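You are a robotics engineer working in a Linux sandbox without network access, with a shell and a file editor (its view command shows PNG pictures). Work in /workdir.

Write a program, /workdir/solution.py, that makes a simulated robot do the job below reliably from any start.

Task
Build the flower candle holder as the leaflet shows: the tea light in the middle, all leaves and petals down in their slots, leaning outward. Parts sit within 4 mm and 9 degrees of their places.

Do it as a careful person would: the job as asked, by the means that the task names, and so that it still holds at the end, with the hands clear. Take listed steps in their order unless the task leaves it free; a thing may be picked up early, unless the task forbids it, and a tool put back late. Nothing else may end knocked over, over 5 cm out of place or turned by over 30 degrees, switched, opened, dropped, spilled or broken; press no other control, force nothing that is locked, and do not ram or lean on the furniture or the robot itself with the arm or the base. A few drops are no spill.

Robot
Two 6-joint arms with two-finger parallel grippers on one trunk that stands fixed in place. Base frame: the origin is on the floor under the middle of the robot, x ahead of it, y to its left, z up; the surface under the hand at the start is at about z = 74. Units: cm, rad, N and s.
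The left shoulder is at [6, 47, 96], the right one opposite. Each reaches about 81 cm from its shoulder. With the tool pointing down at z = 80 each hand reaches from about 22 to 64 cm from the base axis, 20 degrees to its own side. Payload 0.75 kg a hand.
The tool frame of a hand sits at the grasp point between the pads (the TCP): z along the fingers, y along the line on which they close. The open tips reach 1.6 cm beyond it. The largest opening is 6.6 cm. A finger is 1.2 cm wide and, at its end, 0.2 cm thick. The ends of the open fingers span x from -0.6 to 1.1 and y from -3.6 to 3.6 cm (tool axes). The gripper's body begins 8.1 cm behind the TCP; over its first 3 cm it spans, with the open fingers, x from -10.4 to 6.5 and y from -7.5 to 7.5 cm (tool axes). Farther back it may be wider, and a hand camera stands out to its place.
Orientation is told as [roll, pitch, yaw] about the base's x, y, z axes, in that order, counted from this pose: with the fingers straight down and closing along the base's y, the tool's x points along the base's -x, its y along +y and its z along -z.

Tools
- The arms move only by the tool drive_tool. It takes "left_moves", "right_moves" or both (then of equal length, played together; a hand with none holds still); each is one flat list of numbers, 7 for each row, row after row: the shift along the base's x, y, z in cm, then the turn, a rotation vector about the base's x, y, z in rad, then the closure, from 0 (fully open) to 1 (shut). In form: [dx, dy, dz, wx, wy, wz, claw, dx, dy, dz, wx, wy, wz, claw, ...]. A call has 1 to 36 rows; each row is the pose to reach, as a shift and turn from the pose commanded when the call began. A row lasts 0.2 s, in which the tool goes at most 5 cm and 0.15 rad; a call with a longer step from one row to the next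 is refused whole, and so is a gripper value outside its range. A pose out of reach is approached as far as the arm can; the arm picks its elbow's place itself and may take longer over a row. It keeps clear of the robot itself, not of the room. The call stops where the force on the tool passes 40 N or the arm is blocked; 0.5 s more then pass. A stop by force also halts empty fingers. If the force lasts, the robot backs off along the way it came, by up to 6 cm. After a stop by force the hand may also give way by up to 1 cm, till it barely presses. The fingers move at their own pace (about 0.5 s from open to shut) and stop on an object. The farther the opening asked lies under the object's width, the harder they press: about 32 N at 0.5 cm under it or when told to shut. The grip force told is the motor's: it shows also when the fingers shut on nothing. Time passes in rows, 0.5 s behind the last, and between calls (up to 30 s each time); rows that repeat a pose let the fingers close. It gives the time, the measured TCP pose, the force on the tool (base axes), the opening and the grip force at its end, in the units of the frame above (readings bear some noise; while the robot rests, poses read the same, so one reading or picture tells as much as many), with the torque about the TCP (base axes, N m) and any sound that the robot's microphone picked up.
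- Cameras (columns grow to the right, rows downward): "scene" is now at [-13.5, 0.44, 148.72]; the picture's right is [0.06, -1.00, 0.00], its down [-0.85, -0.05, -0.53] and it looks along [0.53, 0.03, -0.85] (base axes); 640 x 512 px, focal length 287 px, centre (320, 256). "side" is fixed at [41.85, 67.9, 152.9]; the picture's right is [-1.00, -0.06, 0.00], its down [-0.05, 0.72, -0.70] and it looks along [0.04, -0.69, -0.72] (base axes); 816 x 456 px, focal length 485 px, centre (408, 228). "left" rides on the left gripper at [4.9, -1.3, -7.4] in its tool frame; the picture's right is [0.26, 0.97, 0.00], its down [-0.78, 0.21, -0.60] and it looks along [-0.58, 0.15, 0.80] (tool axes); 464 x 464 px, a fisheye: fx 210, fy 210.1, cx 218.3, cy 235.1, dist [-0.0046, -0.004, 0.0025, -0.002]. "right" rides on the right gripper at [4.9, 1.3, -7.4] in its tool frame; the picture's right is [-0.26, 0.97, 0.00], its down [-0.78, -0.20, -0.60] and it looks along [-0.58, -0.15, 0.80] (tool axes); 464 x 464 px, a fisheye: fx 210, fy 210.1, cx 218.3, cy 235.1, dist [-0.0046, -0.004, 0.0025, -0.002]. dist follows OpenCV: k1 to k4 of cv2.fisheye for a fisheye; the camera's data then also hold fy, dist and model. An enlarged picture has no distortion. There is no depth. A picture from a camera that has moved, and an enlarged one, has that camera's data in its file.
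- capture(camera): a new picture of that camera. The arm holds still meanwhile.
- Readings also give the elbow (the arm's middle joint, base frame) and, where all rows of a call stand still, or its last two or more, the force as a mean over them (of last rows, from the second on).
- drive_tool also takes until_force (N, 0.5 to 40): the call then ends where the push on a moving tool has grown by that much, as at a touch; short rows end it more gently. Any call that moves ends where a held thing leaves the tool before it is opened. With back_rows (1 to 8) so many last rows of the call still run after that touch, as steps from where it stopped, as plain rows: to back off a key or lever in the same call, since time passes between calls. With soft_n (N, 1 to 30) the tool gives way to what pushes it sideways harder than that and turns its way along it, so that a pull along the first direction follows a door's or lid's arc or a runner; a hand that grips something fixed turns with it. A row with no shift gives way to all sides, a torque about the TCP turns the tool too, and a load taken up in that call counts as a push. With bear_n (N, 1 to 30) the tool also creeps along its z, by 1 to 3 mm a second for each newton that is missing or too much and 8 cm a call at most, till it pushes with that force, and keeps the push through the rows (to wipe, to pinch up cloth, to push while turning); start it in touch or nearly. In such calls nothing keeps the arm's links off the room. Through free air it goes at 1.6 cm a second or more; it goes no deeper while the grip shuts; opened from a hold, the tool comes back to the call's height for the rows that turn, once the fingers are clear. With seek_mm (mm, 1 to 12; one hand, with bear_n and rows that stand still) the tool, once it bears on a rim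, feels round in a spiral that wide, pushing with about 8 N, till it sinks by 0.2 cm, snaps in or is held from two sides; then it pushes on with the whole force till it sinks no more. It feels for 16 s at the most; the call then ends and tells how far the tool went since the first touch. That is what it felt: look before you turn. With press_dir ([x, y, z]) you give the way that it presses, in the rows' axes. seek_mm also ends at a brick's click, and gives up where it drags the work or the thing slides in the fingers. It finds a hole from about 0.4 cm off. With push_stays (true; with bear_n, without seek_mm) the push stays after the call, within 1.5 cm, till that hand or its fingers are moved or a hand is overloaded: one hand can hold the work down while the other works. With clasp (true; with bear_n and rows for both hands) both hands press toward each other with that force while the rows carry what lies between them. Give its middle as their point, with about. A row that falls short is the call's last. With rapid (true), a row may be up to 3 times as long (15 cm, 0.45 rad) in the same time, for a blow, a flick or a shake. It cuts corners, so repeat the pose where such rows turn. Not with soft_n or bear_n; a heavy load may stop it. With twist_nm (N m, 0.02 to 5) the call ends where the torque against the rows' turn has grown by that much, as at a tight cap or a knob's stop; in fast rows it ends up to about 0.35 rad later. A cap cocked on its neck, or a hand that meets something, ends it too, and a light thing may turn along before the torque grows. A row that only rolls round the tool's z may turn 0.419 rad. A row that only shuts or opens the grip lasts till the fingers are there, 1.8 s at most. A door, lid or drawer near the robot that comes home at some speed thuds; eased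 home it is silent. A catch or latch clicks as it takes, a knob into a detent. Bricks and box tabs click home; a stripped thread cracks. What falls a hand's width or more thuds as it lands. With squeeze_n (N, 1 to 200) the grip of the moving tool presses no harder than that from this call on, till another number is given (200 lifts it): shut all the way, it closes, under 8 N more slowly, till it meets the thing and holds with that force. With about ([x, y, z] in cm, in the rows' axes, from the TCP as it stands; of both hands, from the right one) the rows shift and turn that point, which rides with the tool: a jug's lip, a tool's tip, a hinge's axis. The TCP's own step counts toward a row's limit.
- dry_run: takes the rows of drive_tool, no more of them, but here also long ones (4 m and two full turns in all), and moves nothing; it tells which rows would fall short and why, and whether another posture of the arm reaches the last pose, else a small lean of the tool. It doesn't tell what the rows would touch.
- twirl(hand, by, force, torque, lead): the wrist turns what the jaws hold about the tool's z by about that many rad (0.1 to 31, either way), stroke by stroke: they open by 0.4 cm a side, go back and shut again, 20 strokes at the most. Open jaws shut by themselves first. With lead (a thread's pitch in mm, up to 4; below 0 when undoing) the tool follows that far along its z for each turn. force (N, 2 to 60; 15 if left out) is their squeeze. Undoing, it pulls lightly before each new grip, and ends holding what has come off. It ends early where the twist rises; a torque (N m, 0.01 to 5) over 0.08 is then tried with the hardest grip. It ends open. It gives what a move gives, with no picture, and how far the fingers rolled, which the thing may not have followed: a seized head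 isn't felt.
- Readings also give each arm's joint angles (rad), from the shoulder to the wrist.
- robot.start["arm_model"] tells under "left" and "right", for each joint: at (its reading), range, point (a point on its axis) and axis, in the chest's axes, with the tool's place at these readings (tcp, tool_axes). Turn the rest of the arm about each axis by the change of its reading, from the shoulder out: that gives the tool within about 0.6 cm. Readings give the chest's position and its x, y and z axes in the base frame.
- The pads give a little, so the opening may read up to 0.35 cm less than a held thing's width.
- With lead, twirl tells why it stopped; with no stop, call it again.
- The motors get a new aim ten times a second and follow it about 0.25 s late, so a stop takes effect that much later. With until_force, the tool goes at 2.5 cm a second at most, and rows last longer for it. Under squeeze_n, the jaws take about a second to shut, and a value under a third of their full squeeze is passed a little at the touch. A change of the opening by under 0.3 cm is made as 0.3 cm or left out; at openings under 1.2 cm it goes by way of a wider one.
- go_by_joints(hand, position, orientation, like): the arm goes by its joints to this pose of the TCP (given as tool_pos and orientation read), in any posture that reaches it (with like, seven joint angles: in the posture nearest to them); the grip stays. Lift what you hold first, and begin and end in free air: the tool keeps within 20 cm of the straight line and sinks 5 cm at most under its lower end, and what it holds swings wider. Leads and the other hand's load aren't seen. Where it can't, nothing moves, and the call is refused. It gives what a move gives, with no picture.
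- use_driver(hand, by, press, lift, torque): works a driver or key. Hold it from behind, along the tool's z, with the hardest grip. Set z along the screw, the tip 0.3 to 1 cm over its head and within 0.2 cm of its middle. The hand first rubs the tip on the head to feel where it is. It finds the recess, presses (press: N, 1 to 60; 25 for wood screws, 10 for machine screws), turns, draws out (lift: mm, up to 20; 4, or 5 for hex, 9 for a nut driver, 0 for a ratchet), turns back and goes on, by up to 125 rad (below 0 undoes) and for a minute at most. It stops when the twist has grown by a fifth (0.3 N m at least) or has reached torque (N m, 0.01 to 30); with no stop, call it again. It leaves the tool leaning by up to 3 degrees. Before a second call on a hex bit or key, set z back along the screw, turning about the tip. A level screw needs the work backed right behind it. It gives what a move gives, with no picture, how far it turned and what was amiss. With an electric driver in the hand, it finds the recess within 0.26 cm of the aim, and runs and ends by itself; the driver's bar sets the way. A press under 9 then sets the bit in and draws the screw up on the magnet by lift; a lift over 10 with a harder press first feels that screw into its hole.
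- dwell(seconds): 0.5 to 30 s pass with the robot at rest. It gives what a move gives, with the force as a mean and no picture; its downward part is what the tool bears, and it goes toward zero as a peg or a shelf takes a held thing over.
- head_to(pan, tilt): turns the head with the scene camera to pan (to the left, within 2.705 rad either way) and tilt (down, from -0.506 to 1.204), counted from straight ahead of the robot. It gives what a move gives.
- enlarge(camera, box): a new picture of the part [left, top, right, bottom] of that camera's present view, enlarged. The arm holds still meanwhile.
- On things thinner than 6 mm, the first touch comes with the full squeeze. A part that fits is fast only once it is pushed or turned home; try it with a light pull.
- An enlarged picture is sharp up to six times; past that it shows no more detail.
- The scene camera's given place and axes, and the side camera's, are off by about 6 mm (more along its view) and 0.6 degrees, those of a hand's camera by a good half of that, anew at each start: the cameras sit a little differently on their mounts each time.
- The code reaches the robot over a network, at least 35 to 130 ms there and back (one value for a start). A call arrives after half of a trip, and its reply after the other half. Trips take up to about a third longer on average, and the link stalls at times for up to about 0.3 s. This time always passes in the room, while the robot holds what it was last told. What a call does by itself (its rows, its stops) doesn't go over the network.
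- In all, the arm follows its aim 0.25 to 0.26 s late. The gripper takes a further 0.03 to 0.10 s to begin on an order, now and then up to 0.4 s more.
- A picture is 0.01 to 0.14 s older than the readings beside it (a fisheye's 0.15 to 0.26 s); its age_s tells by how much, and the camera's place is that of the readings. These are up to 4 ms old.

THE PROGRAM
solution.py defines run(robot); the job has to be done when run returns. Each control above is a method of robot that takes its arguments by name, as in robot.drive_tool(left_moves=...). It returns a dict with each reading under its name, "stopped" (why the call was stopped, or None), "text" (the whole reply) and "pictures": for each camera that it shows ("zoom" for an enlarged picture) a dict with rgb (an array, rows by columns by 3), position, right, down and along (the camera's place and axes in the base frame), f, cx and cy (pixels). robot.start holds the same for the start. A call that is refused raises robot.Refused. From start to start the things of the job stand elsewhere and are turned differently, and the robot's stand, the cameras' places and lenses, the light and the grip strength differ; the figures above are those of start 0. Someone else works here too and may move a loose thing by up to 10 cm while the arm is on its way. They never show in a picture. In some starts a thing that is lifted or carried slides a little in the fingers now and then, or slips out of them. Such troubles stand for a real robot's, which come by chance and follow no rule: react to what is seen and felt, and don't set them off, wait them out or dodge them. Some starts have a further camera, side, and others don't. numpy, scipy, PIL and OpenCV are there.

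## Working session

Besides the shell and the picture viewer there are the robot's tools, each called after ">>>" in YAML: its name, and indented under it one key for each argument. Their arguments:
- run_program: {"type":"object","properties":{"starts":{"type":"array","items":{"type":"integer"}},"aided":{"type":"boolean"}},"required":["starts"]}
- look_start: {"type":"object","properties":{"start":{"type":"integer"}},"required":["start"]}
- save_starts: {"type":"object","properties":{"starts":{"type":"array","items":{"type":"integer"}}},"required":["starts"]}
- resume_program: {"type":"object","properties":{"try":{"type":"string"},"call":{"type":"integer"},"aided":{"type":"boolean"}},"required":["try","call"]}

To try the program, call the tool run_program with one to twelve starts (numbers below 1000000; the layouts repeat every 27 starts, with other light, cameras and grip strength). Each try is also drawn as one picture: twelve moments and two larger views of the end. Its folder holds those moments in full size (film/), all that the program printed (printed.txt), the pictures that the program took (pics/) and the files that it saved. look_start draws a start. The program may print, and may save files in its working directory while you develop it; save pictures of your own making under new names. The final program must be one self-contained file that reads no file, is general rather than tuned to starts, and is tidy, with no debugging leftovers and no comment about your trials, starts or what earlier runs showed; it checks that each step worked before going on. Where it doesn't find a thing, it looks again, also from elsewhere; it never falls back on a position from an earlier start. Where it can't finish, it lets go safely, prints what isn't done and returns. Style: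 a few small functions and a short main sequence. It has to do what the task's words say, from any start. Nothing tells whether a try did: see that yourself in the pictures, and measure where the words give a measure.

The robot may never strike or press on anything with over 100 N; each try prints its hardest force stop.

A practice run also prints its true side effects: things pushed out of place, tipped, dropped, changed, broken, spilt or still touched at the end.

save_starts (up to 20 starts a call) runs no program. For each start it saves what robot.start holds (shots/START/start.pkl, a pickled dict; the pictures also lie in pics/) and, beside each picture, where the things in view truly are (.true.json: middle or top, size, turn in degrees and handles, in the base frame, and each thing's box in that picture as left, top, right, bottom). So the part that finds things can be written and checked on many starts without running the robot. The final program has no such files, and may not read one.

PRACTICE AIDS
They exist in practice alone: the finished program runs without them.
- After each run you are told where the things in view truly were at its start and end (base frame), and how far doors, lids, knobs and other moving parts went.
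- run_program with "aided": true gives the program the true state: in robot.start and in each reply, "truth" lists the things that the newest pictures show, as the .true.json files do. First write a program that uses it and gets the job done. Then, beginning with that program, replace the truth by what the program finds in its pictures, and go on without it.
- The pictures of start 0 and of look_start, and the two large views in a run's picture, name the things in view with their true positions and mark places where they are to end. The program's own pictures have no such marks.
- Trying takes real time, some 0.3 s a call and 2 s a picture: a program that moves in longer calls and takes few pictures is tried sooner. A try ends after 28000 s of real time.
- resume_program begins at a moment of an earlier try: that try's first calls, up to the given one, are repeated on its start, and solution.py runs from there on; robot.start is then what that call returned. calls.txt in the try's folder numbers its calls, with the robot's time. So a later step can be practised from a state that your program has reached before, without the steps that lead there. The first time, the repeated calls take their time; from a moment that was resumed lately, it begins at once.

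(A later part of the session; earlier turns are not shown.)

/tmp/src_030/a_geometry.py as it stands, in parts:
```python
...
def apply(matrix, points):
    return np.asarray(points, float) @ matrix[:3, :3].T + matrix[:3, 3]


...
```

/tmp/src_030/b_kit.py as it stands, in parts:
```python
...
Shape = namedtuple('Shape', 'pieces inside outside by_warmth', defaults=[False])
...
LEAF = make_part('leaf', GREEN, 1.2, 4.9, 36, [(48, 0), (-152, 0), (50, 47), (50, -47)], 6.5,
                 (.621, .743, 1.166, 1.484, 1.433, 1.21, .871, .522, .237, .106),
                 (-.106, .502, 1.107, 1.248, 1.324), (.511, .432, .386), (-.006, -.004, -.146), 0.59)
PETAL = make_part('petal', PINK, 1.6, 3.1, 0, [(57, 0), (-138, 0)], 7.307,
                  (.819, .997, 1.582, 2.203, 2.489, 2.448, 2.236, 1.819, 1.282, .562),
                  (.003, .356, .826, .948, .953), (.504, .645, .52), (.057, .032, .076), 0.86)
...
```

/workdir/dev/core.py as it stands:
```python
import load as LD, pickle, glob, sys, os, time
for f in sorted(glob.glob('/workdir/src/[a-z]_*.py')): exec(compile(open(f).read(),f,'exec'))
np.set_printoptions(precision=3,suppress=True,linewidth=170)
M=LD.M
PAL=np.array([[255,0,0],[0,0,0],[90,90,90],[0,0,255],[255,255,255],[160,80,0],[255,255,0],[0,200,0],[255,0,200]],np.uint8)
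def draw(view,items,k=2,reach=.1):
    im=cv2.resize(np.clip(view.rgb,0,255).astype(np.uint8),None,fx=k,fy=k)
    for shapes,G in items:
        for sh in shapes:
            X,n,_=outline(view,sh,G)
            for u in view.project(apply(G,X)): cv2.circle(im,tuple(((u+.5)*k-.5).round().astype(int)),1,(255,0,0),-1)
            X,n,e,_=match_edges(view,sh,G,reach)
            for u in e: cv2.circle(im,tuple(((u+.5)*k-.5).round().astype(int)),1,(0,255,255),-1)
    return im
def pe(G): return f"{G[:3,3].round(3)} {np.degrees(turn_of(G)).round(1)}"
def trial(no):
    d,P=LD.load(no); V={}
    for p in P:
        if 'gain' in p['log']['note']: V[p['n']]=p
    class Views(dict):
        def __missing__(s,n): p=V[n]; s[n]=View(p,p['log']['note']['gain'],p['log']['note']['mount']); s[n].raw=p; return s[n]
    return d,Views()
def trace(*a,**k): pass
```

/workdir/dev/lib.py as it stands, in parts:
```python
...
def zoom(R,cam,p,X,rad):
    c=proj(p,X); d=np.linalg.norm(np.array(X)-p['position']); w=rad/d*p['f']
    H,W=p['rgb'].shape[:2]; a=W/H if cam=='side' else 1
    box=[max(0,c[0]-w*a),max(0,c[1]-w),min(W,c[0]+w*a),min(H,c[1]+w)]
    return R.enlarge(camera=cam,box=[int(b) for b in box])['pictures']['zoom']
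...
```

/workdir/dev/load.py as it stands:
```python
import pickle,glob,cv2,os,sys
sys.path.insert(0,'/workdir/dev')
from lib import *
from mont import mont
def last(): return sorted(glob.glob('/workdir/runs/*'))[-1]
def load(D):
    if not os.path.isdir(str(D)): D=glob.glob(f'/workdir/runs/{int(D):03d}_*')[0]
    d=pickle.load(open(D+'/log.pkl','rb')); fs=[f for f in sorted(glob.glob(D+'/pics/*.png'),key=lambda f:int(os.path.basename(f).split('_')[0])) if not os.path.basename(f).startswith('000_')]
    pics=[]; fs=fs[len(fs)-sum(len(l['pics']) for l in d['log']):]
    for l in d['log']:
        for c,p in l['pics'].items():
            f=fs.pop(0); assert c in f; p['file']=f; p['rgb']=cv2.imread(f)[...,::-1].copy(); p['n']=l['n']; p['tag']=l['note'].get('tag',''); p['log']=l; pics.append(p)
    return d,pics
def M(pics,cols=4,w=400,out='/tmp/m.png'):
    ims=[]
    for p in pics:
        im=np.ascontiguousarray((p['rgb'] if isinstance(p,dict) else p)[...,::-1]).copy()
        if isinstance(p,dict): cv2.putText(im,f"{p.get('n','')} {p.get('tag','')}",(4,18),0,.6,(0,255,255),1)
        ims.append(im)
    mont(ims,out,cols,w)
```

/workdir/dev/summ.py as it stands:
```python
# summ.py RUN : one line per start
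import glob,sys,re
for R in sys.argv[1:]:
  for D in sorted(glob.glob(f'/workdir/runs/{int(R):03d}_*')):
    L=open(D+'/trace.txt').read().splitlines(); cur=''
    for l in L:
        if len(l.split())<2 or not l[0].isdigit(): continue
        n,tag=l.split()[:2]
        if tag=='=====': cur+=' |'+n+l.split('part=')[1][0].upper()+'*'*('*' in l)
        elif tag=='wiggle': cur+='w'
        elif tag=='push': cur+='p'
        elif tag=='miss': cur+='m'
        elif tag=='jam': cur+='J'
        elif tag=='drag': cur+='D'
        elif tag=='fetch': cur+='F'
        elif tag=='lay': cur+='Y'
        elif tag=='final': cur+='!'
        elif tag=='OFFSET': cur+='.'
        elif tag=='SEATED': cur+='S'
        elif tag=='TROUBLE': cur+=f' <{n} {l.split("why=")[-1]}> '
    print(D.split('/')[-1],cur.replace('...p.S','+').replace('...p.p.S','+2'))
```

>>> run_program:
  starts: [12,13,14,15]
  aided: true

```text
start 12: the program ran to its end; ended at 1384 s after 858 calls; force stops 0; side effects: none; picture: runs/032_start12/film.png
truly, at the start (base frame, cm): flower base middle [46.5, -0.3, 75.2], turned -69.0 degrees; yellow tea light middle [45.8, 14.1, 74.7], turned -63.0 degrees; clay leaf middle [47.5, 37.1, 77.0], turned -89.0 degrees; clay leaf middle [47.7, 29.1, 77.0], turned -89.0 degrees; clay leaf middle [47.9, 21.1, 77.0], turned -89.0 degrees; clay leaf middle [56.6, 33.3, 77.0], turned -89.0 degrees; clay leaf middle [56.8, 25.3, 77.0], turned -89.0 degrees; clay petal middle [51.6, -18.7, 77.8], turned -64.0 degrees; clay petal middle [55.2, -25.9, 77.9], turned -64.0 degrees; clay petal middle [58.7, -33.0, 77.8], turned -64.0 degrees; clay petal middle [61.4, -18.3, 77.8], turned -64.0 degrees; clay petal middle [65.0, -25.4, 77.8],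 turned -64.0 degrees; leaf stand middle [49.9, 29.2, 74.9], turned -89.0 degrees; petal stand middle [57.3, -24.8, 74.9], turned -64.0 degrees; leaflet middle [75.5, 32.4, 87.3], turned -81.0 degrees
truly, at the end (base frame, cm): flower base middle [33.5, 1.0, 75.2], turned -65.0 degrees; yellow tea light middle [33.6, 0.9, 76.4], turned -39.0 degrees; clay leaf middle [40.6, -0.3, 77.6], turned -101.0 degrees; clay leaf middle [34.5, -6.1, 77.6], turned -173.0 degrees; clay leaf middle [37.0, 7.2, 77.6], turned -29.0 degrees; clay leaf middle [27.1, -2.1, 77.6], turned 115.0 degrees; clay leaf middle [28.6, 6.2, 77.6], turned 43.0 degrees; clay petal middle [38.3, 3.2, 78.4], turned -65.0 degrees; clay petal middle [32.9, 6.2, 78.5], turned 7.0 degrees; clay petal middle [31.0, -3.6, 78.5], turned 151.0 degrees; clay petal middle [28.4, 1.9, 78.5], turned 79.0 degrees; clay petal middle [37.2, -2.8, 78.5], turned -137.0 degrees; leaf stand middle [50.0, 29.2, 74.9], turned -88.0 degrees; petal stand middle [57.3, -24.9, 74.9], turned -63.0 degrees
480 !! [] stopped in row 5 (right hand): the held thing left the tool; the commanded pose is now the measured one
607 !! [] stopped in row 8 (right hand): the held thing left the tool; the commanded pose is now the measured one
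calls 858 pictures 252 clock [1383.7] cpu 84

start 13: the program ran to its end; ended at 2079 s after 1187 calls; force stops 0; side effects: none; picture: runs/032_start13/film.png
truly, at the start (base frame, cm): flower base middle [47.2, 0.4, 75.2], turned -110.0 degrees; yellow tea light middle [32.7, -0.3, 74.7], turned -81.0 degrees; clay leaf middle [47.9, 38.3, 77.0], turned -106.0 degrees; clay leaf middle [45.7, 30.6, 77.0], turned -106.0 degrees; clay leaf middle [43.6, 22.9, 77.0], turned -106.0 degrees; clay leaf middle [55.5, 32.0, 77.0], turned -106.0 degrees; clay leaf middle [53.3, 24.3, 77.0], turned -106.0 degrees; clay petal middle [41.8, -21.8, 77.8], turned -56.0 degrees; clay petal middle [46.2, -28.4, 77.9], turned -56.0 degrees; clay petal middle [50.7, -35.0, 77.8], turned -56.0 degrees; clay petal middle [51.5, -20.1, 77.8], turned -56.0 degrees; clay petal middle [55.9, -26.7, 77.8], turned -56.0 degrees; leaf stand middle [47.9, 30.0, 74.9], turned -106.0 degrees; petal stand middle [48.2, -27.1, 74.9], turned -56.0 degrees
truly, at the end (base frame, cm): flower base middle [32.9, 2.4, 75.2], turned -104.0 degrees; yellow tea light middle [32.9, 2.4, 76.4], turned -78.0 degrees; clay leaf middle [32.4, 9.6, 77.6], turned 4.0 degrees; clay leaf middle [26.0, 4.1, 77.6], turned 76.0 degrees; clay leaf middle [39.6, 5.1, 77.6], turned -68.0 degrees; clay leaf middle [37.5, -3.1, 77.6], turned -140.0 degrees; clay leaf middle [29.1, -3.7, 77.6], turned 148.0 degrees; clay petal middle [29.5, 6.4, 78.5], turned 40.0 degrees; clay petal middle [26.8, -0.1, 75.4], turned 115.0 degrees; clay petal middle [50.7, -35.1, 77.9], turned -56.0 degrees; clay petal middle [51.4, -20.1, 77.9], turned -56.0 degrees; clay petal middle [55.9, -26.7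, 77.9], turned -56.0 degrees; leaf stand middle [48.1, 29.8, 74.9], turned -104.0 degrees; petal stand middle [48.2, -27.1, 74.9], turned -56.0 degrees
Not finished. Empty seats: {'tea light': 0, 'leaf': 0, 'petal': 4}
calls 1187 pictures 318 clock [2079.3] cpu 179

start 14: the program ran to its end; ended at 1821 s after 1031 calls; force stops 0; side effects: none; picture: runs/032_start14/film.png
truly, at the start (base frame, cm): flower base middle [54.1, -0.1, 75.2], turned -80.0 degrees; yellow tea light middle [36.5, 6.2, 74.7], turned -53.0 degrees; clay leaf middle [41.7, 37.6, 77.0], turned -118.0 degrees; clay leaf middle [37.9, 30.6, 77.0], turned -118.0 degrees; clay leaf middle [34.1, 23.5, 77.0], turned -118.0 degrees; clay leaf middle [47.7, 29.8, 77.0], turned -118.0 degrees; clay leaf middle [43.9, 22.8, 77.0], turned -118.0 degrees; clay petal middle [36.6, -10.0, 77.8], turned -104.0 degrees; clay petal middle [34.6, -17.8, 77.9], turned -104.0 degrees; clay petal middle [32.6, -25.6, 77.8], turned -104.0 degrees; clay petal middle [44.3, -16.1, 77.8], turned -104.0 degrees; clay petal middle [42.4, -23.9, 77.8], turned -104.0 degrees; petal stand middle [36.9, -18.4, 74.9], turned -104.0 degrees; leaf stand middle [39.9, 29.5, 74.9], turned -118.0 degrees
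truly, at the end (base frame, cm): flower base middle [28.2, 3.6, 75.2], turned -75.0 degrees; yellow tea light middle [28.2, 3.6, 76.4], turned -58.0 degrees; clay leaf middle [24.3, 9.6, 77.6], turned 33.0 degrees; clay leaf middle [21.3, 1.7, 77.6], turned 105.0 degrees; clay leaf middle [32.8, 9.1, 77.6], turned -39.0 degrees; clay leaf middle [34.9, 1.0, 77.6], turned -111.0 degrees; clay leaf middle [27.9, -3.6, 77.6], turned 177.0 degrees; clay petal middle [36.6, -10.0, 77.9], turned -104.0 degrees; clay petal middle [34.6, -17.8, 77.9], turned -104.0 degrees; clay petal middle [40.4, 4.6, 74.2], turned -104.0 degrees; clay petal middle [44.3, -16.1, 77.9], turned -104.0 degrees; clay petal middle [42.3, -23.9, 77.9], turned -104.0 degrees; leaf stand middle [40.2, 29.6, 74.9], turned -117.0 degrees; petal stand middle [36.9, -18.3, 74.9], turned -104.0 degrees
212 !! ['left hand out of reach, approached as far as the arm can'] None
214 !! ['left hand out of reach, approached as far as the arm can'] None
Not finished. Empty seats: {'tea light': 0, 'leaf': 0, 'petal': 5}
calls 1031 pictures 247 clock [1821.2] cpu 161

start 15: the program ran to its end; ended at 1648 s after 949 calls; force stops 0; side effects: none; picture: runs/032_start15/film.png
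truly, at the start (base frame, cm): flower base middle [52.2, -4.8, 75.2], turned -56.0 degrees; yellow tea light middle [51.3, 9.5, 74.7], turned -76.0 degrees; clay leaf middle [51.8, 35.4, 77.0], turned -94.0 degrees; clay leaf middle [51.3, 27.4, 77.0], turned -94.0 degrees; clay leaf middle [50.8, 19.5, 77.0], turned -94.0 degrees; clay leaf middle [60.6, 30.8, 77.0], turned -94.0 degrees; clay leaf middle [60.0, 22.9, 77.0], turned -94.0 degrees; clay petal middle [49.6, -21.2, 77.8], turned -64.0 degrees; clay petal middle [53.1, -28.4, 77.9], turned -64.0 degrees; clay petal middle [56.6, -35.5, 77.8], turned -64.0 degrees; clay petal middle [59.4, -20.8, 77.8], turned -64.0 degrees; clay petal middle [62.9, -28.0, 77.8], turned -64.0 degrees; leaf stand middle [53.5, 27.3, 74.9], turned -94.0 degrees; petal stand middle [55.2, -27.3, 74.9], turned -64.0 degrees
truly, at the end (base frame, cm): flower base middle [34.5, 0.0, 75.2], turned -54.0 degrees; yellow tea light middle [34.5, 0.0, 76.4], turned -95.0 degrees; clay leaf middle [36.7, 6.8, 77.6], turned -18.0 degrees; clay leaf middle [36.7, -6.8, 77.6], turned -162.0 degrees; clay leaf middle [41.6, 0.0, 77.6], turned -90.0 degrees; clay leaf middle [28.7, 4.2, 77.6], turned 54.0 degrees; clay leaf middle [28.7, -4.2, 77.6], turned 126.0 degrees; clay petal middle [38.8, -3.0, 78.5], turned -126.0 degrees; clay petal middle [32.8, 5.0, 78.5], turned 18.0 degrees; clay petal middle [38.7, 3.1, 78.4], turned -54.0 degrees; clay petal middle [32.9, -5.0, 78.5], turned 162.0 degrees; clay petal middle [29.2, 0.0, 78.5], turned 90.0 degrees; leaf stand middle [53.5, 27.2, 74.9], turned -94.0 degrees; petal stand middle [55.2, -27.3, 74.9], turned -63.0 degrees
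calls 949 pictures 268 clock [1648.3] cpu 123
```

```bash
cd /workdir/dev; python summ.py 32 | sed 's/<[0-9]* injected slip>/~/g; s/ right arm stopped: stopped in row [0-9]* (right hand): the held thing left the tool; the comman/ SLIP/g' | cut -c1-1500; python - <<'EOF'
from core import *
M([cv2.imread(sorted(glob.glob(f'/workdir/runs/032_start{s}/pics/*zoom.png'),key=lambda f:int(os.path.basename(f).split('_')[0]))[k])[...,::-1] for s in (13,14) for k in (-1,-2,-3,-4)],4,400)
EOF
```

```text
032_start12  |20T*D+ |80L+ |120L...w.p.S |166L. ~  |200L*+ |243L ~  |272L*FY |299L*+ |339L ~  |364L*FY |391L*FY |423L*+ |465P <480 SLIP>  |490P*FY |516P*+2 |564PJ ~  |595P*F <607 SLIP>  |618P*FY |646P*FY |680P*+ |719P+ |761PJ+ |807P...w.p.S!!!
032_start13  |20T*D...w.p.S |84L ~  |109L*FY |134L* <152 the base is not in view> ...m..p.S |191L ~  |216L*FY |242L* <262 the base is not in view> + |294L. ~  |328L*...w.p.S |373L+ |415L+ |457P ~  |484P* <500 the fingers have missed the petal>  |510P* <520 right arm cannot reach [ 45.1 -10.   76.4]>  |530P* <538 right arm cannot reach [ 44.9 -10.1  76.2]>  |548P* <558 right arm cannot reach [45.2 -9.9 76.4]>  |568P* <576 right arm cannot reach [ 44.9 -10.2  76.1]>  |586P* <594 right arm cannot reach [ 44.9 -10.   76.3]>  |604P* <612 right arm cannot reach [ 44.9 -10.   76.3]>  |622P* <632 right arm cannot reach [ 45.1 -10.   76.3]>  |642P* <650 right arm cannot reach [ 44.9 -10.1  76.2]>  |660P* <668 right arm cannot reach [45.  -9.9 76.4]>  |678P* <686 right arm cannot reach [ 45.  -10.   76.3]>  |696P* <704 right arm cannot reach [ 44.9 -10.1  76.3]>  |714P* <722 right arm cannot reach [ 44.9 -10.1  76.3]>  |732P* <742 right arm cannot reach [45.2 -9.9 76.3]>  |752P* <762 right arm cannot reach [ 45.2 -10.   76.4]>  |772P* <780 right arm cannot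 reach [ 44.9 -10.   76.3]>  |790P* <798 right arm cannot reach [ 44.9 -10.   76.4]>  |808P* <816 right arm cannot reach [ 44.9 -10.   76.3]>  |826P* <836 right arm cannot reach [ 45.1 -10.   76.4]>  |846P* <854 right arm cannot reach [ 45.  -10.   76.3]>  |864P* <872 right arm cannot reach [ 44.9 -10.   76.3]>  |882P* <890 right arm cannot reach [ 45.  -10.   76.5]>  |900P* <910 right arm cannot reach [ 45.1 -10.   76.3]>  |920P* <93
032_start14  |20T*D <40 the base is not in view> DD...m..w.p.S |135L+ |175L ~  |204L*FY |238L*...m..p.S |288L+ |329L+ |369L+ |411P ~  |442P*F <448 the petal is not where it was>  |458P* <464 the petal is out of reach>  |474P* <480 the petal is out of reach>  |490P* <496 the petal is out of reach>  |506P* <512 the petal is out of reach>  |522P* <528 the petal is out of reach>  |538P* <544 the petal is out of reach>  |554P* <560 the petal is out of reach>  |570P* <576 the petal is out of reach>  |586P* <592 the petal is out of reach>  |602P* <608 the petal is out of reach>  |618P* <624 the petal is out of reach>  |634P* <640 the petal is out of reach>  |650P* <658 left arm cannot reach [42.8  4.1 75.6]>  |668P* <674 the petal is out of reach>  |684P* <690 the petal is out of reach>  |700P* <706 the petal is out of reach>  |716P* <722 the petal is out of reach>  |732P* <738 the petal is out of reach>  |748P* <754 the petal is out of reach>  |764P* <770 the petal is out of reach>  |780P* <786 the petal is out of reach>  |796P* <802 the petal is out of reach>  |812P* <818 the petal is out of reach>  |828P* <834 the petal is out of reach>  |844P* <850 the petal is out of reach>  |860P* <866 the petal is out of reach>  |876P* <882 the petal is out of reach>  |892P* <898 the petal is out of reach>  |908P* <914 the petal is out of reach>  |924P* <930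 the petal is out of reach>  |940P* <946 the petal is out of reach>  |956P* <962 the petal is out of reach>  |972P* <978 the petal is out
032_start15  |20T*D...w.p.S |86L...w.p.S |132L ~  |169L*+ |218L* <218 the leaf is out of reach>  |228L*FY |260L*FY |292L* ~  |319L* <319 the leaf is out of reach>  |329L*FY |358L*FY |388L*...w.p.S |431L ~  |456L* <456 the leaf is out of reach>  |466L*FY |494L*+ |533L+ |577P ~  |606P*FY |635P*+ |674P ~  |703P*FY |732P*+ |771P+ |813P...m..p.S |862P ~  |893P*...m..p.S!!!
```

View /tmp/m.png

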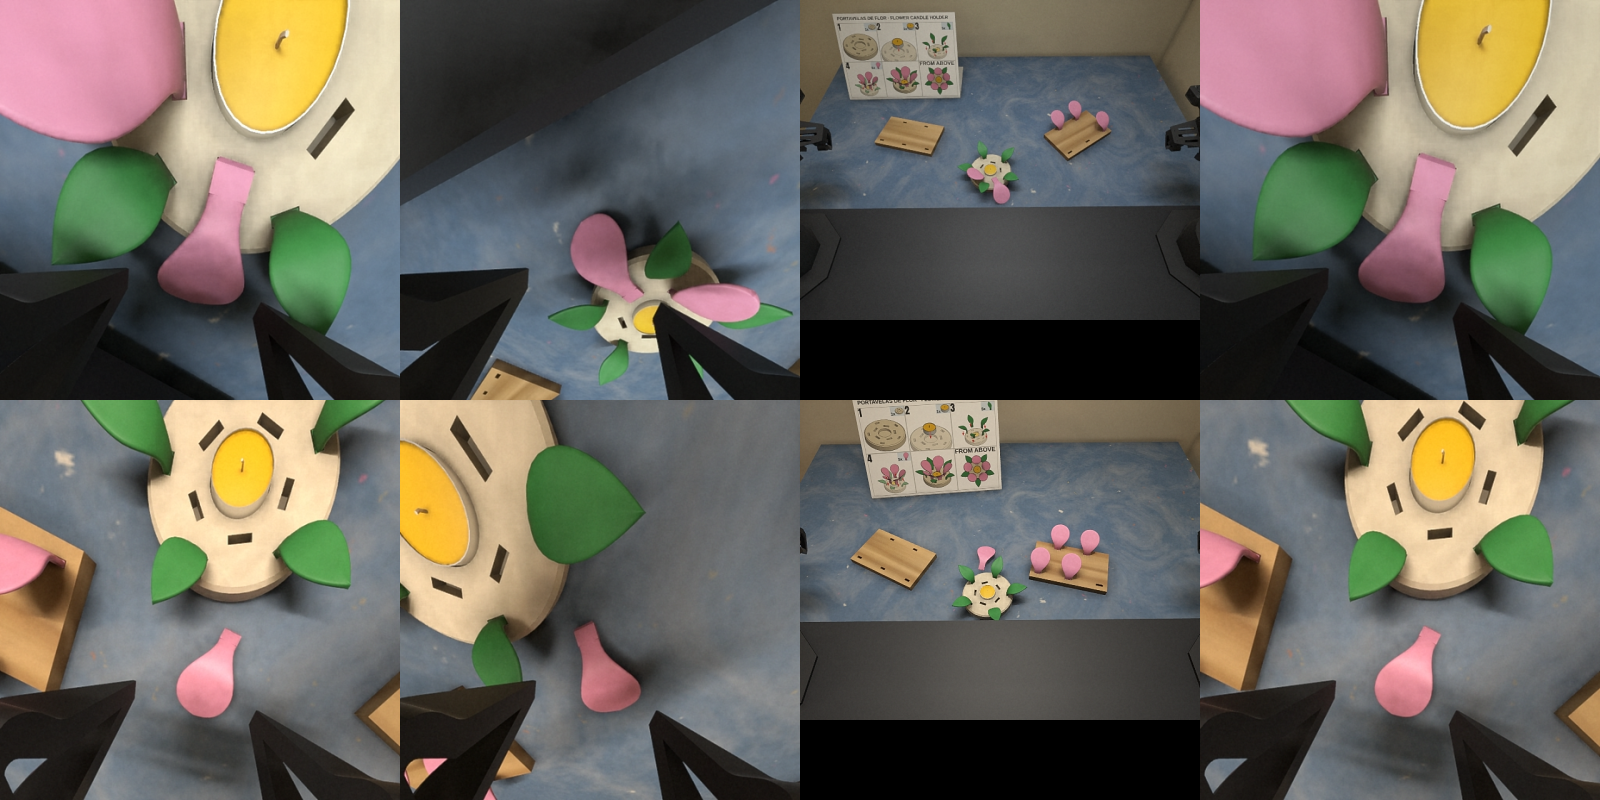

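```bash
cd /workdir/dev; f(){ awk -v a=$2 -v b=$3 '$1>=a && $1<=b' ../runs/032_start$1/trace.txt | grep -v "laying\|  down" | cut -c1-165; echo; }; f 13 144 160;  f 13 470 522; python summ.py 32 | sed -n 2p | cut -c1500- | sed 's/<[0-9]* injected slip>/~/g' | tail -c 700; f 13 1150 1190
```

```text
144 loose [ 37.61 -46.84  75.49] [-43.3  37.3 102.1] share=0.88 moved=[ 0.25 -0.04  0.16]
146 loose [ 37.61 -46.83  75.42] [-43.3  37.2 101.5] share=0.96 moved=[ 0.    0.01 -0.07]
146 grip [-0.08 -0.03 -0.11] [ 0.2 -0.1 -0.3]
147 shut  width=2.80
152   held  share=0.98 tries=1 rel=[-0.04 -0.03  0.02] [-1.8 -0.  -3.1]
152 TROUBLE  why=the base is not in view
158 survey  base=[32.25  2.5  76.4 ] stock=[0, 4, 5] strays=[[[21.0, -45.0], [26.0, -51.0], [42.0, -26.0], [46.0, -32.0], [51.0, -24.0], [56.0, -31.0]], 0, 0]

471 lift  rise=2.50 width=4.82
472   held  share=0.79 tries=1 rel=[ 0.06 -0.   -0.01] [ 0.4  0.1 -0.1]
474 INJECT  at=[ 41.94 -18.01  90.03]
475 TROUBLE  why=injected slip
480 survey  base=[32.25  2.75 76.4 ] stock=[0, 0, 4] strays=[[[21.0, -45.0], [26.0, -51.0], [38.0, 1.0], [46.0, -32.0], [56.0, -31.0]], 0, [[44.0, -10.0]]]
484 lying [ 43.66 -15.25  74.49] [-39.6  51.1  74.8] share=0.96 tilt=59.58 roll=3.23 low=73.44
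484 =====  part=petal* cost=5.16 number=2 ready=True
489 loose [ 43.48 -15.28  75.05] [-40.   52.   74.3] share=0.94 moved=[-0.18 -0.03  0.55]
492 loose [ 43.8  -15.1   75.13] [-40.3  51.6  74.1] share=0.94 moved=[0.32 0.18 0.08]
494 loose [ 43.92 -15.07  75.12] [-40.3  52.3  73.9] share=0.96 moved=[ 0.12  0.02 -0.01]
496 loose [ 43.92 -15.02  75.25] [-40.1  52.2  74. ] share=0.96 moved=[0.   0.05 0.13]
498 loose [ 43.92 -15.05  75.12] [-40.1  52.4  74.1] share=0.97 moved=[-0.   -0.03 -0.12]
498 grip [-0.01  0.01 -0.3 ] [ 0.3 -0.2  0. ]
499 shut  width=0.88
500 TROUBLE  why=the fingers have missed the petal
506 survey  base=[32.25  2.75 76.4 ] stock=[0, 0, 4] strays=[[[21.0, -45.0], [26.0, -51.0], [38.0, 1.0], [46.0, -32.0], [56.0, -31.0]], 0, [[44.0, -10.0]]]
510 lying [ 44.05 -15.28  74.49] [-38.7  51.5  73.3] share=0.97 tilt=59.53 roll=3.16 low=73.44
510 =====  part=petal* cost=5.46 number=2 ready=True
515 loose [ 43.89 -15.21  74.9 ] [-39.4  52.6  72.4] share=0.95 moved=[-0.16  0.07  0.41]
518 loose [ 44.09 -15.17  75.07] [-39.3  52.3  72.4] share=0.96 moved=[0.19 0.04 0.17]
520 loose [ 44.2  -15.13  75.17] [-39.2  53.1  72.2] share=0.96 moved=[0.12 0.04 0.1 ]
520 TROUBLE  why=right arm cannot reach [ 45.1 -10.   76.4]

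.5]>  |900P* <910 right arm cannot reach [ 45.1 -10.   76.3]>  |920P* <930 right arm cannot reach [ 45.1 -10.   76.3]>  |940P* <950 right arm cannot reach [ 45.1 -10.   76.3]>  |960P* <968 right arm cannot reach [ 44.9 -10.1  76.3]>  |978P* <994 the fingers have missed the petal>  |1004P*FY |1031P*+ |1072P. ~  |1108P*F <1112 the petal is not where it was>  |1122P*F <1126 the petal is not where it was>  |1136P*F <1140 the petal is not where it was>  |1150P*F <1154 the petal is not where it was>  |1164P*F <1168 the petal is not where it was>  |1178P*F <1182 the petal is not where it was> 
1150 lying [29.79  1.76 76.6 ] [ 101.8   24.3 -130.7] share=0.92 tilt=76.83 roll=-5.26 low=73.61
1150 =====  part=petal* cost=18.89 number=0 ready=True
1150 fetch  cost=16.02 width=5.00 lean=19.00 slope=5.31 roll=0.00 flip=False
1154 loose [29.73  1.52 76.73] [ 107.    28.5 -126.6] share=0.43 moved=[-0.06 -0.24  0.12]
1154 TROUBLE  why=the petal is not where it was
1160 survey  base=[32.25  2.75 76.4 ] stock=[0, 0, 3] strays=[[[21.0, -45.0], [26.0, -51.0], [38.0, 2.0]], 0, [[26.0, -0.0]]]
1164 lying [29.78  1.74 76.61] [ 101.7   24.5 -130.5] share=0.91 tilt=76.83 roll=-5.24 low=73.62
1164 =====  part=petal* cost=18.89 number=0 ready=True
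1164 fetch  cost=16.02 width=5.00 lean=19.00 slope=5.29 roll=0.00 flip=False
1168 loose [29.75  1.54 76.66] [ 107.7   29.3 -126.3] share=0.45 moved=[-0.03 -0.2   0.05]
1168 TROUBLE  why=the petal is not where it was
1174 survey  base=[32.25  2.75 76.4 ] stock=[0, 0, 3] strays=[[[21.0, -45.0], [26.0, -51.0], [38.0, 2.0]], 0, [[26.0, -0.0]]]
1178 lying [29.79  1.71 76.65] [ 101.8   24.5 -130.6] share=0.89 tilt=76.86 roll=-5.33 low=73.65
1178 =====  part=petal* cost=18.89 number=0 ready=True
1178 fetch  cost=16.02 width=5.00 lean=19.00 slope=5.39 roll=0.00 flip=False
1182 loose [29.72  1.52 76.7 ] [ 106.9   29.7 -127.3] share=0.40 moved=[-0.07 -0.2   0.05]
1182 TROUBLE  why=the petal is not where it was
```

```bash
cd /workdir/dev; f(){ awk -v a=$2 -v b=$3 '$1>=a && $1<=b' ../runs/032_start$1/trace.txt | grep -v "laying\|  down" | cut -c1-165; echo; }; f 14 30 105;  f 14 436 466; f 15 214 232
```

```text
30 shut  width=3.68
38 base [53.81 -0.02 76.28] [2.  1.9 5.6] share=0.99 moved=[ 0.31  0.23 -0.12] yaw=4.00
38 drag  base=[53.81 -0.02 76.28] spot=[30.    2.   76.28] azimuth=44.55 pitch=24
40 TROUBLE  why=the base is not in view
46 survey  base=[51.    8.25 76.4 ] stock=[0, 5, 5] strays=[[[40.0, -28.0], [42.0, -20.0], [44.0, -12.0]], 0, 0]
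52 base [51.57  8.66 76.48] [ 2.6  2.7 10.4] share=0.96 moved=[0.57 0.41 0.08] yaw=2.00
52 drag  base=[51.57  8.66 76.48] spot=[30.    2.   76.48] azimuth=50.84 pitch=39
54 base [51.96  8.46 76.71] [ 2.7  2.5 10.3] share=0.89 moved=[ 0.39 -0.2   0.23] yaw=-2.00
73 survey  base=[45.5   6.75 76.4 ] stock=[0, 5, 5] strays=[[[40.0, -28.0], [42.0, -20.0], [44.0, -12.0]], 0, 0]
79 base [45.92  7.16 76.46] [ 1.9  2.  15.2] share=0.99 moved=[0.42 0.41 0.06] yaw=4.00
79 drag  base=[45.92  7.16 76.46] spot=[30.    2.   76.46] azimuth=53.69 pitch=24
81 base [46.18  6.92 76.47] [ 1.9  1.9 15.1] share=0.92 moved=[ 0.26 -0.25  0.01] yaw=2.00
98 survey  base=[30.25  2.25 76.4 ] stock=[0, 5, 5] strays=[[[40.0, -28.0], [42.0, -20.0], [44.0, -12.0]], 0, 0]
101   held  share=1.00 tries=1 rel=[-0.05  0.04 -0.03] [-0.3  0.3  0.1]
101 base [31.05  2.46 76.19] [ 0.2 -2.5 19.7] share=0.97 moved=[ 1.05  0.46 -0.27] yaw=2.00
104   track  share=0.98 rel=[-0.02 -0.15  0.09] [-0.7 -0.1 -0.4]
104   held  share=0.96 tries=1 rel=[ 0.05 -0.01  0.01] [0.2 0.3 0.1]
104 OFFSET [0.05 0.03 2.26] [0.4 2.3 0.5] end=[-0.02  0.05  0.61]

438 survey  base=[30.25  2.   76.4 ] stock=[0, 0, 4] strays=[[[37.0, 4.0], [42.0, -20.0], [44.0, -12.0]], 0, [[37.0, 4.0]]]
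442 lying [35.19  3.35 76.27] [ 3.7 72.9  2.8] share=0.87 tilt=73.02 roll=4.39 low=73.69
442 =====  part=petal* cost=inf number=0 ready=True
442 fetch  cost=16.02 width=5.00 lean=19.00 slope=5.33 roll=0.00 flip=False
446 loose [35.14  3.33 76.53] [ 3.5 74.5  1. ] share=0.78 moved=[-0.06 -0.03  0.26]
448 loose [35.86  3.89 77.05] [ 3.7 74.6  0.7] share=0.02 moved=[0.73 0.57 0.52]
448 TROUBLE  why=the petal is not where it was
454 survey  base=[27.5  3.  76.4] stock=[0, 0, 4] strays=[[[33.0, 4.0], [42.0, -20.0], [44.0, -12.0]], 0, [[40.0, 4.0]]]
458 lying [37.92  5.02 74.36] [  7.1  54.8 -10.6] share=0.91 tilt=55.21 roll=1.27 low=73.49
458 =====  part=petal* cost=6.12 number=0 ready=True
463 loose [37.96  5.1  73.88] [ 8.5 55.5 -9.2] share=0.96 moved=[ 0.05  0.08 -0.47]
464 TROUBLE  why=the petal is out of reach

214 survey  base=[33.5   0.75 76.4 ] stock=[0, 2, 5] strays=[0, [[37.0, -7.0], [68.0, 23.0]], 0]
218 lying [73.42 26.4  74.12] [   8.    -3.8 -126.1] share=0.60 tilt=7.18 roll=5.67 low=72.78
218 =====  part=leaf* cost=inf number=1 ready=False
218 TROUBLE  why=the leaf is out of reach
224 survey  base=[33.5   0.75 76.4 ] stock=[0, 2, 5] strays=[0, [[37.0, -7.0], [68.0, 23.0]], 0]
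228 lying [39.87 -5.58 75.77] [  64.7 -138.5   17.9] share=0.90 tilt=150.79 roll=-0.80 low=73.96
228 =====  part=leaf* cost=inf number=1 ready=False
228 fetch  cost=19.11 width=1.20 lean=156.00 slope=12.33 roll=12.00 flip=False
232 loose [39.77 -6.02 75.84] [  65.8 -141.6   16.8] share=0.92 moved=[-0.1  -0.44  0.07]
```

```bash
cd /workdir/dev; cat > show2.py <<'EOF'
# show2.py RUN start:n[c|r] ...
from core import *
out=[];C={}
for a in sys.argv[2:]:
    s,a=a.split(':')
    if s not in C: C[s]=trial(f'/workdir/runs/{int(sys.argv[1]):03d}_start{s}')
    d,V=C[s]; n=int(a.rstrip('cr')); v=V[n]
    N=[x for x in d['notes'] if x['view']==n and x['shapes']] if 'r' not in a else []
    im=draw(v,[([Shape(*s) for s in x['shapes']],x.get('pose',x['G'])) for x in N],reach=.05); cv2.putText(im,f'{s}:{n}',(5,40),0,1.4,(255,255,0),2); out.append(im)
    if 'c' in a: out.append(cv2.resize(PAL[v.classes],None,fx=2,fy=2,interpolation=0))
k=min(len(out),4 if len(out)>6 or len(out)==4 else 3); M(out,k,min(560,1600//k))
EOF
python show2.py 32 13:152 13:262 13:498 13:1154 14:446 14:448 15:214c; python - <<'EOF'
from core import *
for p in (LEAF,PETAL):
    for r in p.rests: print(p.name,apply(r,p.waist),apply(r,p.solid)[:,2].max())
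d,V=trial('/workdir/runs/032_start14')
for m in (16,38,40,46):
    T=d['log'][m-1]['reply'].get('truth');T=T['things'] if isinstance(T,dict) else T
    print(m,[(t['centre'],t['yaw']) for t in T if 'base' in t['name']])
EOF
```

```text
leaf [0.    0.    1.622] 2.1058300855258745
leaf [0.    0.    0.227] 3.0798347198426255
leaf [0.    0.    1.427] 2.631037872057912
leaf [0.    0.    1.427] 2.631037871998166
petal [0.   0.   1.42] 1.961138245505589
petal [0.    0.    0.161] 2.966955685785406
16 [([54.1, -0.1, 75.2], -80.0)]
38 [([54.1, -0.1, 75.2], -80.0)]
40 [([51.9, 8.5, 75.2], -75.0)]
46 [([51.9, 8.5, 75.2], -75.0)]
```

View /tmp/m.png

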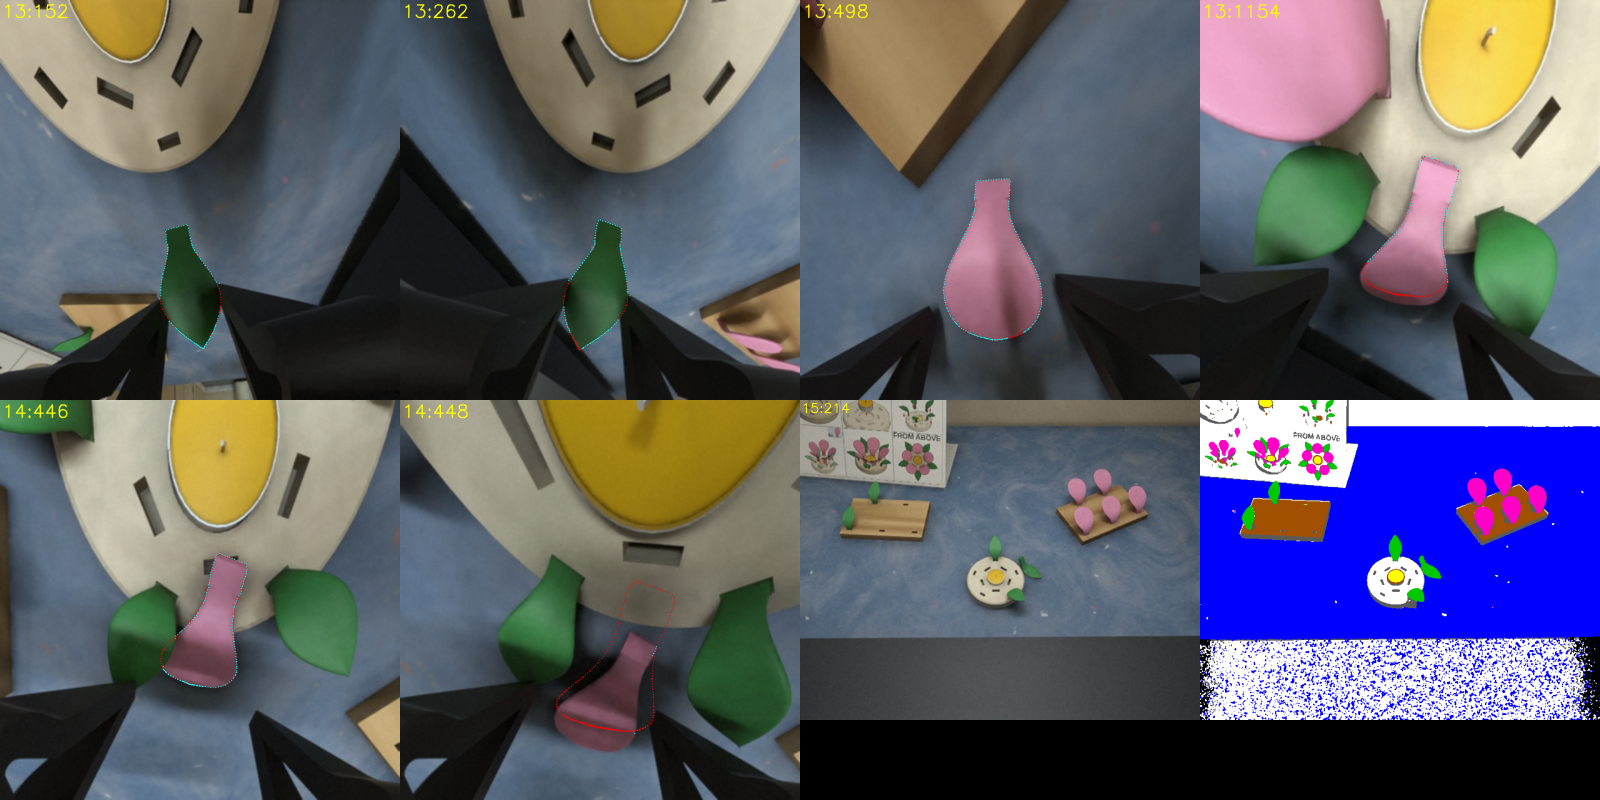

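```bash
cd /workdir/dev; python - <<'EOF'
from core import *
d,V=trial('/workdir/runs/032_start13')
for l in d['log'][485:500]+d['log'][980:994]:
    if 'cmd' in l['note']:
        n=l['note']; print(l['n'],'q',n['q'],'cmd-q',((n['cmd']-n['q'])*1000).round(),n['tool'][:3,3],l['reply']['right_force'],np.degrees(np.arccos(-n['tool'][2,2])).round())
for m in (498,506):
    T=d['log'][m-1]['reply'].get('truth');T=T['things'] if isinstance(T,dict) else T
    print(m,[(t['centre'],t['yaw'],t.get('tilt')) for t in T if 'petal' in t['name'] and t['centre'][2]<77.5])
EOF
awk '$1>=978 && $1<=1020' ../runs/032_start13/trace.txt | grep "grip\|shut\|fetch"; grep -h "grip\|shut\|=====" ../runs/032*/trace.txt | grep -A2 "petal\*\|leaf\*" | grep -A1 grip | grep -v "^--" | paste - - | cut -c1-100
```

```text
486 q [0.777 0.54  1.334 0.002 1.124 0.001] cmd-q [  1. -26.  -9.   0.   6.  -0.] [ 43.06 -10.53  89.93] [1.6, 2.0, 0.7] 8.0
487 q [ 0.856  1.014  0.508 -0.254  1.9   -0.975] cmd-q [ -0. -38.  -2.  -2.  -1.   4.] [ 44.34 -10.1   89.64] [6.3, 7.9, 1.2] 22.0
488 q [ 0.856  1.036  0.678 -0.241  1.707 -0.92 ] cmd-q [ -0. -30.   8.  -4. -12.   2.] [ 44.37 -10.01  83.22] [-4.9, -4.8, -0.5] 21.0
490 q [ 0.856  1.037  0.676 -0.241  1.709 -0.92 ] cmd-q [ -0. -31.  10.  -4. -13.   3.] [ 44.38 -10.    83.25] [-4.1, -5.9, -0.9] 21.0
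491 q [ 0.859  1.095  0.684 -0.25   1.659 -0.777] cmd-q [  0. -28.   6.   2.  -9.   5.] [ 44.38 -10.08  79.73] [-4.8, -5.6, -0.1] 22.0
493 q [ 0.859  1.172  0.641 -0.254  1.622 -0.767] cmd-q [  0. -40.  18.   1. -10.   6.] [44.71 -9.81 76.45] [-0.8, -2.0, 0.3] 22.0
495 q [ 0.856  1.182  0.606 -0.25   1.653 -0.77 ] cmd-q [  2. -26.   5.  -3.  -7.   2.] [44.82 -9.81 76.87] [-6.1, -7.4, -0.6] 22.0
497 q [ 0.858  1.181  0.618 -0.25   1.644 -0.77 ] cmd-q [ -1. -27.  -5.  -1.   1.   1.] [44.66 -9.79 76.62] [-2.1, -1.1, 0.5] 22.0
499 q [ 0.856  1.154  0.619 -0.265  1.639 -0.764] cmd-q [ 2.  0. -6. 14.  6. -5.] [45.38 -9.62 78.12] [4.2, 5.4, 12.0] 22.0
500 q [ 0.856  1.165  0.613 -0.252  1.645 -0.765] cmd-q [  1. -12.  -0.   2.  -1.  -4.] [45.04 -9.6  77.6 ] [3.0, 1.8, 1.4] 22.0
981 q [ 0.847  1.082  0.354 -0.259  1.978 -0.963] cmd-q [ -1. -44.  33.   0. -14.  -1.] [ 44.99 -10.01  90.2 ] [3.5, 3.2, 0.9] 21.0
982 q [ 0.846  1.038  0.656 -0.24   1.723 -0.9  ] cmd-q [  0.   2. -37.  -3.  14.  -4.] [ 44.84 -10.26  83.73] [-6.5, -8.4, -0.1] 21.0
984 q [ 0.846  1.04   0.646 -0.24   1.72  -0.9  ] cmd-q [  0.   0. -28.  -3.  17.  -3.] [ 45.01 -10.07  83.87] [-7.6, -7.9, 0.6] 20.0
985 q [ 0.876  1.061  0.742 -0.309  1.57  -0.918] cmd-q [  2. -28.   6.  -3.  -5.   4.] [45.19 -9.49 80.01] [-2.6, -3.3, -0.1] 22.0
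987 q [ 0.877  1.091  0.806 -0.317  1.497 -0.89 ] cmd-q [  0. -13. -23.  -1.  11.   0.] [ 44.75 -10.18  76.52] [1.8, 1.4, 0.0] 23.0
989 q [ 0.874  1.117  0.76  -0.313  1.526 -0.894] cmd-q [ -1. -19. -14.  -4.   4.  -2.] [ 44.92 -10.07  76.38] [-1.2, -1.2, -0.1] 23.0
991 q [ 0.869  1.121  0.741 -0.313  1.538 -0.896] cmd-q [  4. -21.   2.  -5.  -7.   1.] [ 45.23 -10.11  76.68] [-6.5, -7.9, 0.5] 23.0
993 q [ 0.872  1.104  0.745 -0.325  1.534 -0.884] cmd-q [  2.  -4.  -2.   7.  -3. -10.] [45.5  -9.9  77.54] [0.1, 0.4, 10.7] 23.0
994 q [ 0.873  1.104  0.751 -0.32   1.529 -0.89 ] cmd-q [ 1. -4. -8.  2.  2. -5.] [45.35 -9.87 77.33] [1.4, 1.5, 1.4] 23.0
498 [([44.2, -11.1, 74.2], -7.0, 58), ([48.2, -27.1, 74.9], -56.0, 0)]
506 [([44.6, -11.2, 74.2], -9.0, 58), ([48.2, -27.1, 74.9], -56.0, 0)]
992 grip [ 0.22 -0.17 -0.29] [ 0.2 -0.4  0.4]
993 shut  width=1.41
1004 fetch  cost=0.01 width=5.00 lean=3.00 slope=3.06 roll=0.00 flip=False
1010 grip [0.05 0.02 0.11] [ 0.2 -1.4 -0.5]
1011 shut  width=4.82
212 grip [ 0.02 -0.02 -0.12] [ 0.2 -0.  -0. ]	213 shut  width=2.80
282 grip [-0.1   0.03 -0.41] [-0.  -0.2  0. ]	283 shut  width=1.12
309 grip [-0.14 -0.08 -0.02] [ 0.2 -0.5 -0.3]	310 shut  width=2.80
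370 grip [-0.01  0.1   0.02] [-0.2  0.1 -0.5]	371 shut  width=1.09
399 grip [-0.09 -0.1  -0.01] [ 0.3 -0.2  0.3]	400 shut  width=1.09
435 grip [ 0.01 -0.01  0.07] [ 0.3 -0.   0.2]	436 shut  width=2.83
496 grip [ 0.03 -0.05  0.03] [ 0.4 -0.4 -0. ]	497 shut  width=1.54
530 grip [ 0.05 -0.07  0.17] [-0.1 -0.2 -0.1]	531 shut  width=4.82
605 grip [-0.09  0.28 -0.33] [-0.6 -0.  -0.3]	606 shut  width=4.82
624 grip [ 0.07 -0.13  0.  ] [-0.9 -0.   0.1]	625 shut  width=1.51
656 grip [-0.03 -0.05 -0.01] [ 0.1 -0.1  0.3]	657 shut  width=1.51
690 grip [ 0.    0.05 -0.12] [ 0.6 -0.1  0.2]	691 shut  width=4.82
119 grip [-0.35  0.32 -0.63] [-0.6 -0.9  0.3]	120 shut  width=1.11
146 grip [-0.08 -0.03 -0.11] [ 0.2 -0.1 -0.3]	147 shut  width=2.80
226 grip [ 0.07  0.08 -0.72] [-0.2  0.  -0.6]	227 shut  width=1.16
256 grip [ 0.08 -0.11  0.05] [ 0.   0.4 -0. ]	257 shut  width=2.80
338 grip [-0.07  0.12 -0.11] [-0.3 -1.1 -0. ]	339 shut  width=2.80
498 grip [-0.01  0.01 -0.3 ] [ 0.3 -0.2  0. ]	499 shut  width=0.88
992 grip [ 0.22 -0.17 -0.29] [ 0.2 -0.4  0.4]	993 shut  width=1.41
1010 grip [0.05 0.02 0.11] [ 0.2 -1.4 -0.5]	1011 shut  width=4.82
1043 grip [-0.13  0.05 -0.09] [-0.4 -0.1  0. ]	1044 shut  width=4.80
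29 grip [-0.03 -0.03 -0.01] [-0.3  0.6 -0.1]	215 grip [ 0.19 -0.26 -0.2 ] [ 0.2 -0.2  0.8]
216 shut  width=1.08	252 grip [0.01 0.51 0.15] [-1.3  0.1 -0. ]
253 shut  width=2.72	27 grip [-0.07 -0.02 -0.05] [ 0.1  0.  -0.2]
183 grip [0.12 0.04 0.1 ] [0.4 0.1 0. ]	184 shut  width=2.80
238 grip [ 0.01 -0.1  -0.  ] [-0.  -0.   0.3]	239 shut  width=1.09
268 grip [-0.03  0.11  0.04] [ 0.1 -0.1  0.1]	269 shut  width=1.09
304 grip [ 0.01 -0.12 -0.14] [-0.1  0.4 -0. ]	305 shut  width=2.79
335 grip [-0.12  0.06 -0.01] [-0.1  1.2 -0.2]	336 shut  width=1.09
364 grip [-0.    0.04 -0.08] [-0.2 -0.4 -0.1]	365 shut  width=1.08
398 grip [-0.07 -0.01  0.05] [ 0.3 -0.1  0.2]	399 shut  width=2.79
472 grip [ 0.12 -0.07 -0.08] [ 0.  -0.9  0.1]	473 shut  width=1.08
504 grip [ 0.03  0.08 -0.03] [0.9 0.1 0.2]	505 shut  width=2.80
616 grip [ 0.15  0.02 -0.2 ] [-0.1  0.3 -0. ]	617 shut  width=1.52
645 grip [-0.05 -0.01  0.07] [-0.5  0.   0. ]	646 shut  width=4.80
713 grip [ 0.19 -0.03 -0.13] [ 0.1  0.1 -0.3]	714 shut  width=1.51
742 grip [-0.1  -0.11 -0.1 ] [ 0.5 -0.4  0.2]	743 shut  width=4.79
907 grip [-0.1  -0.07 -0.08] [-0.5  0.1 -0.3]	908 shut  width=4.82
```

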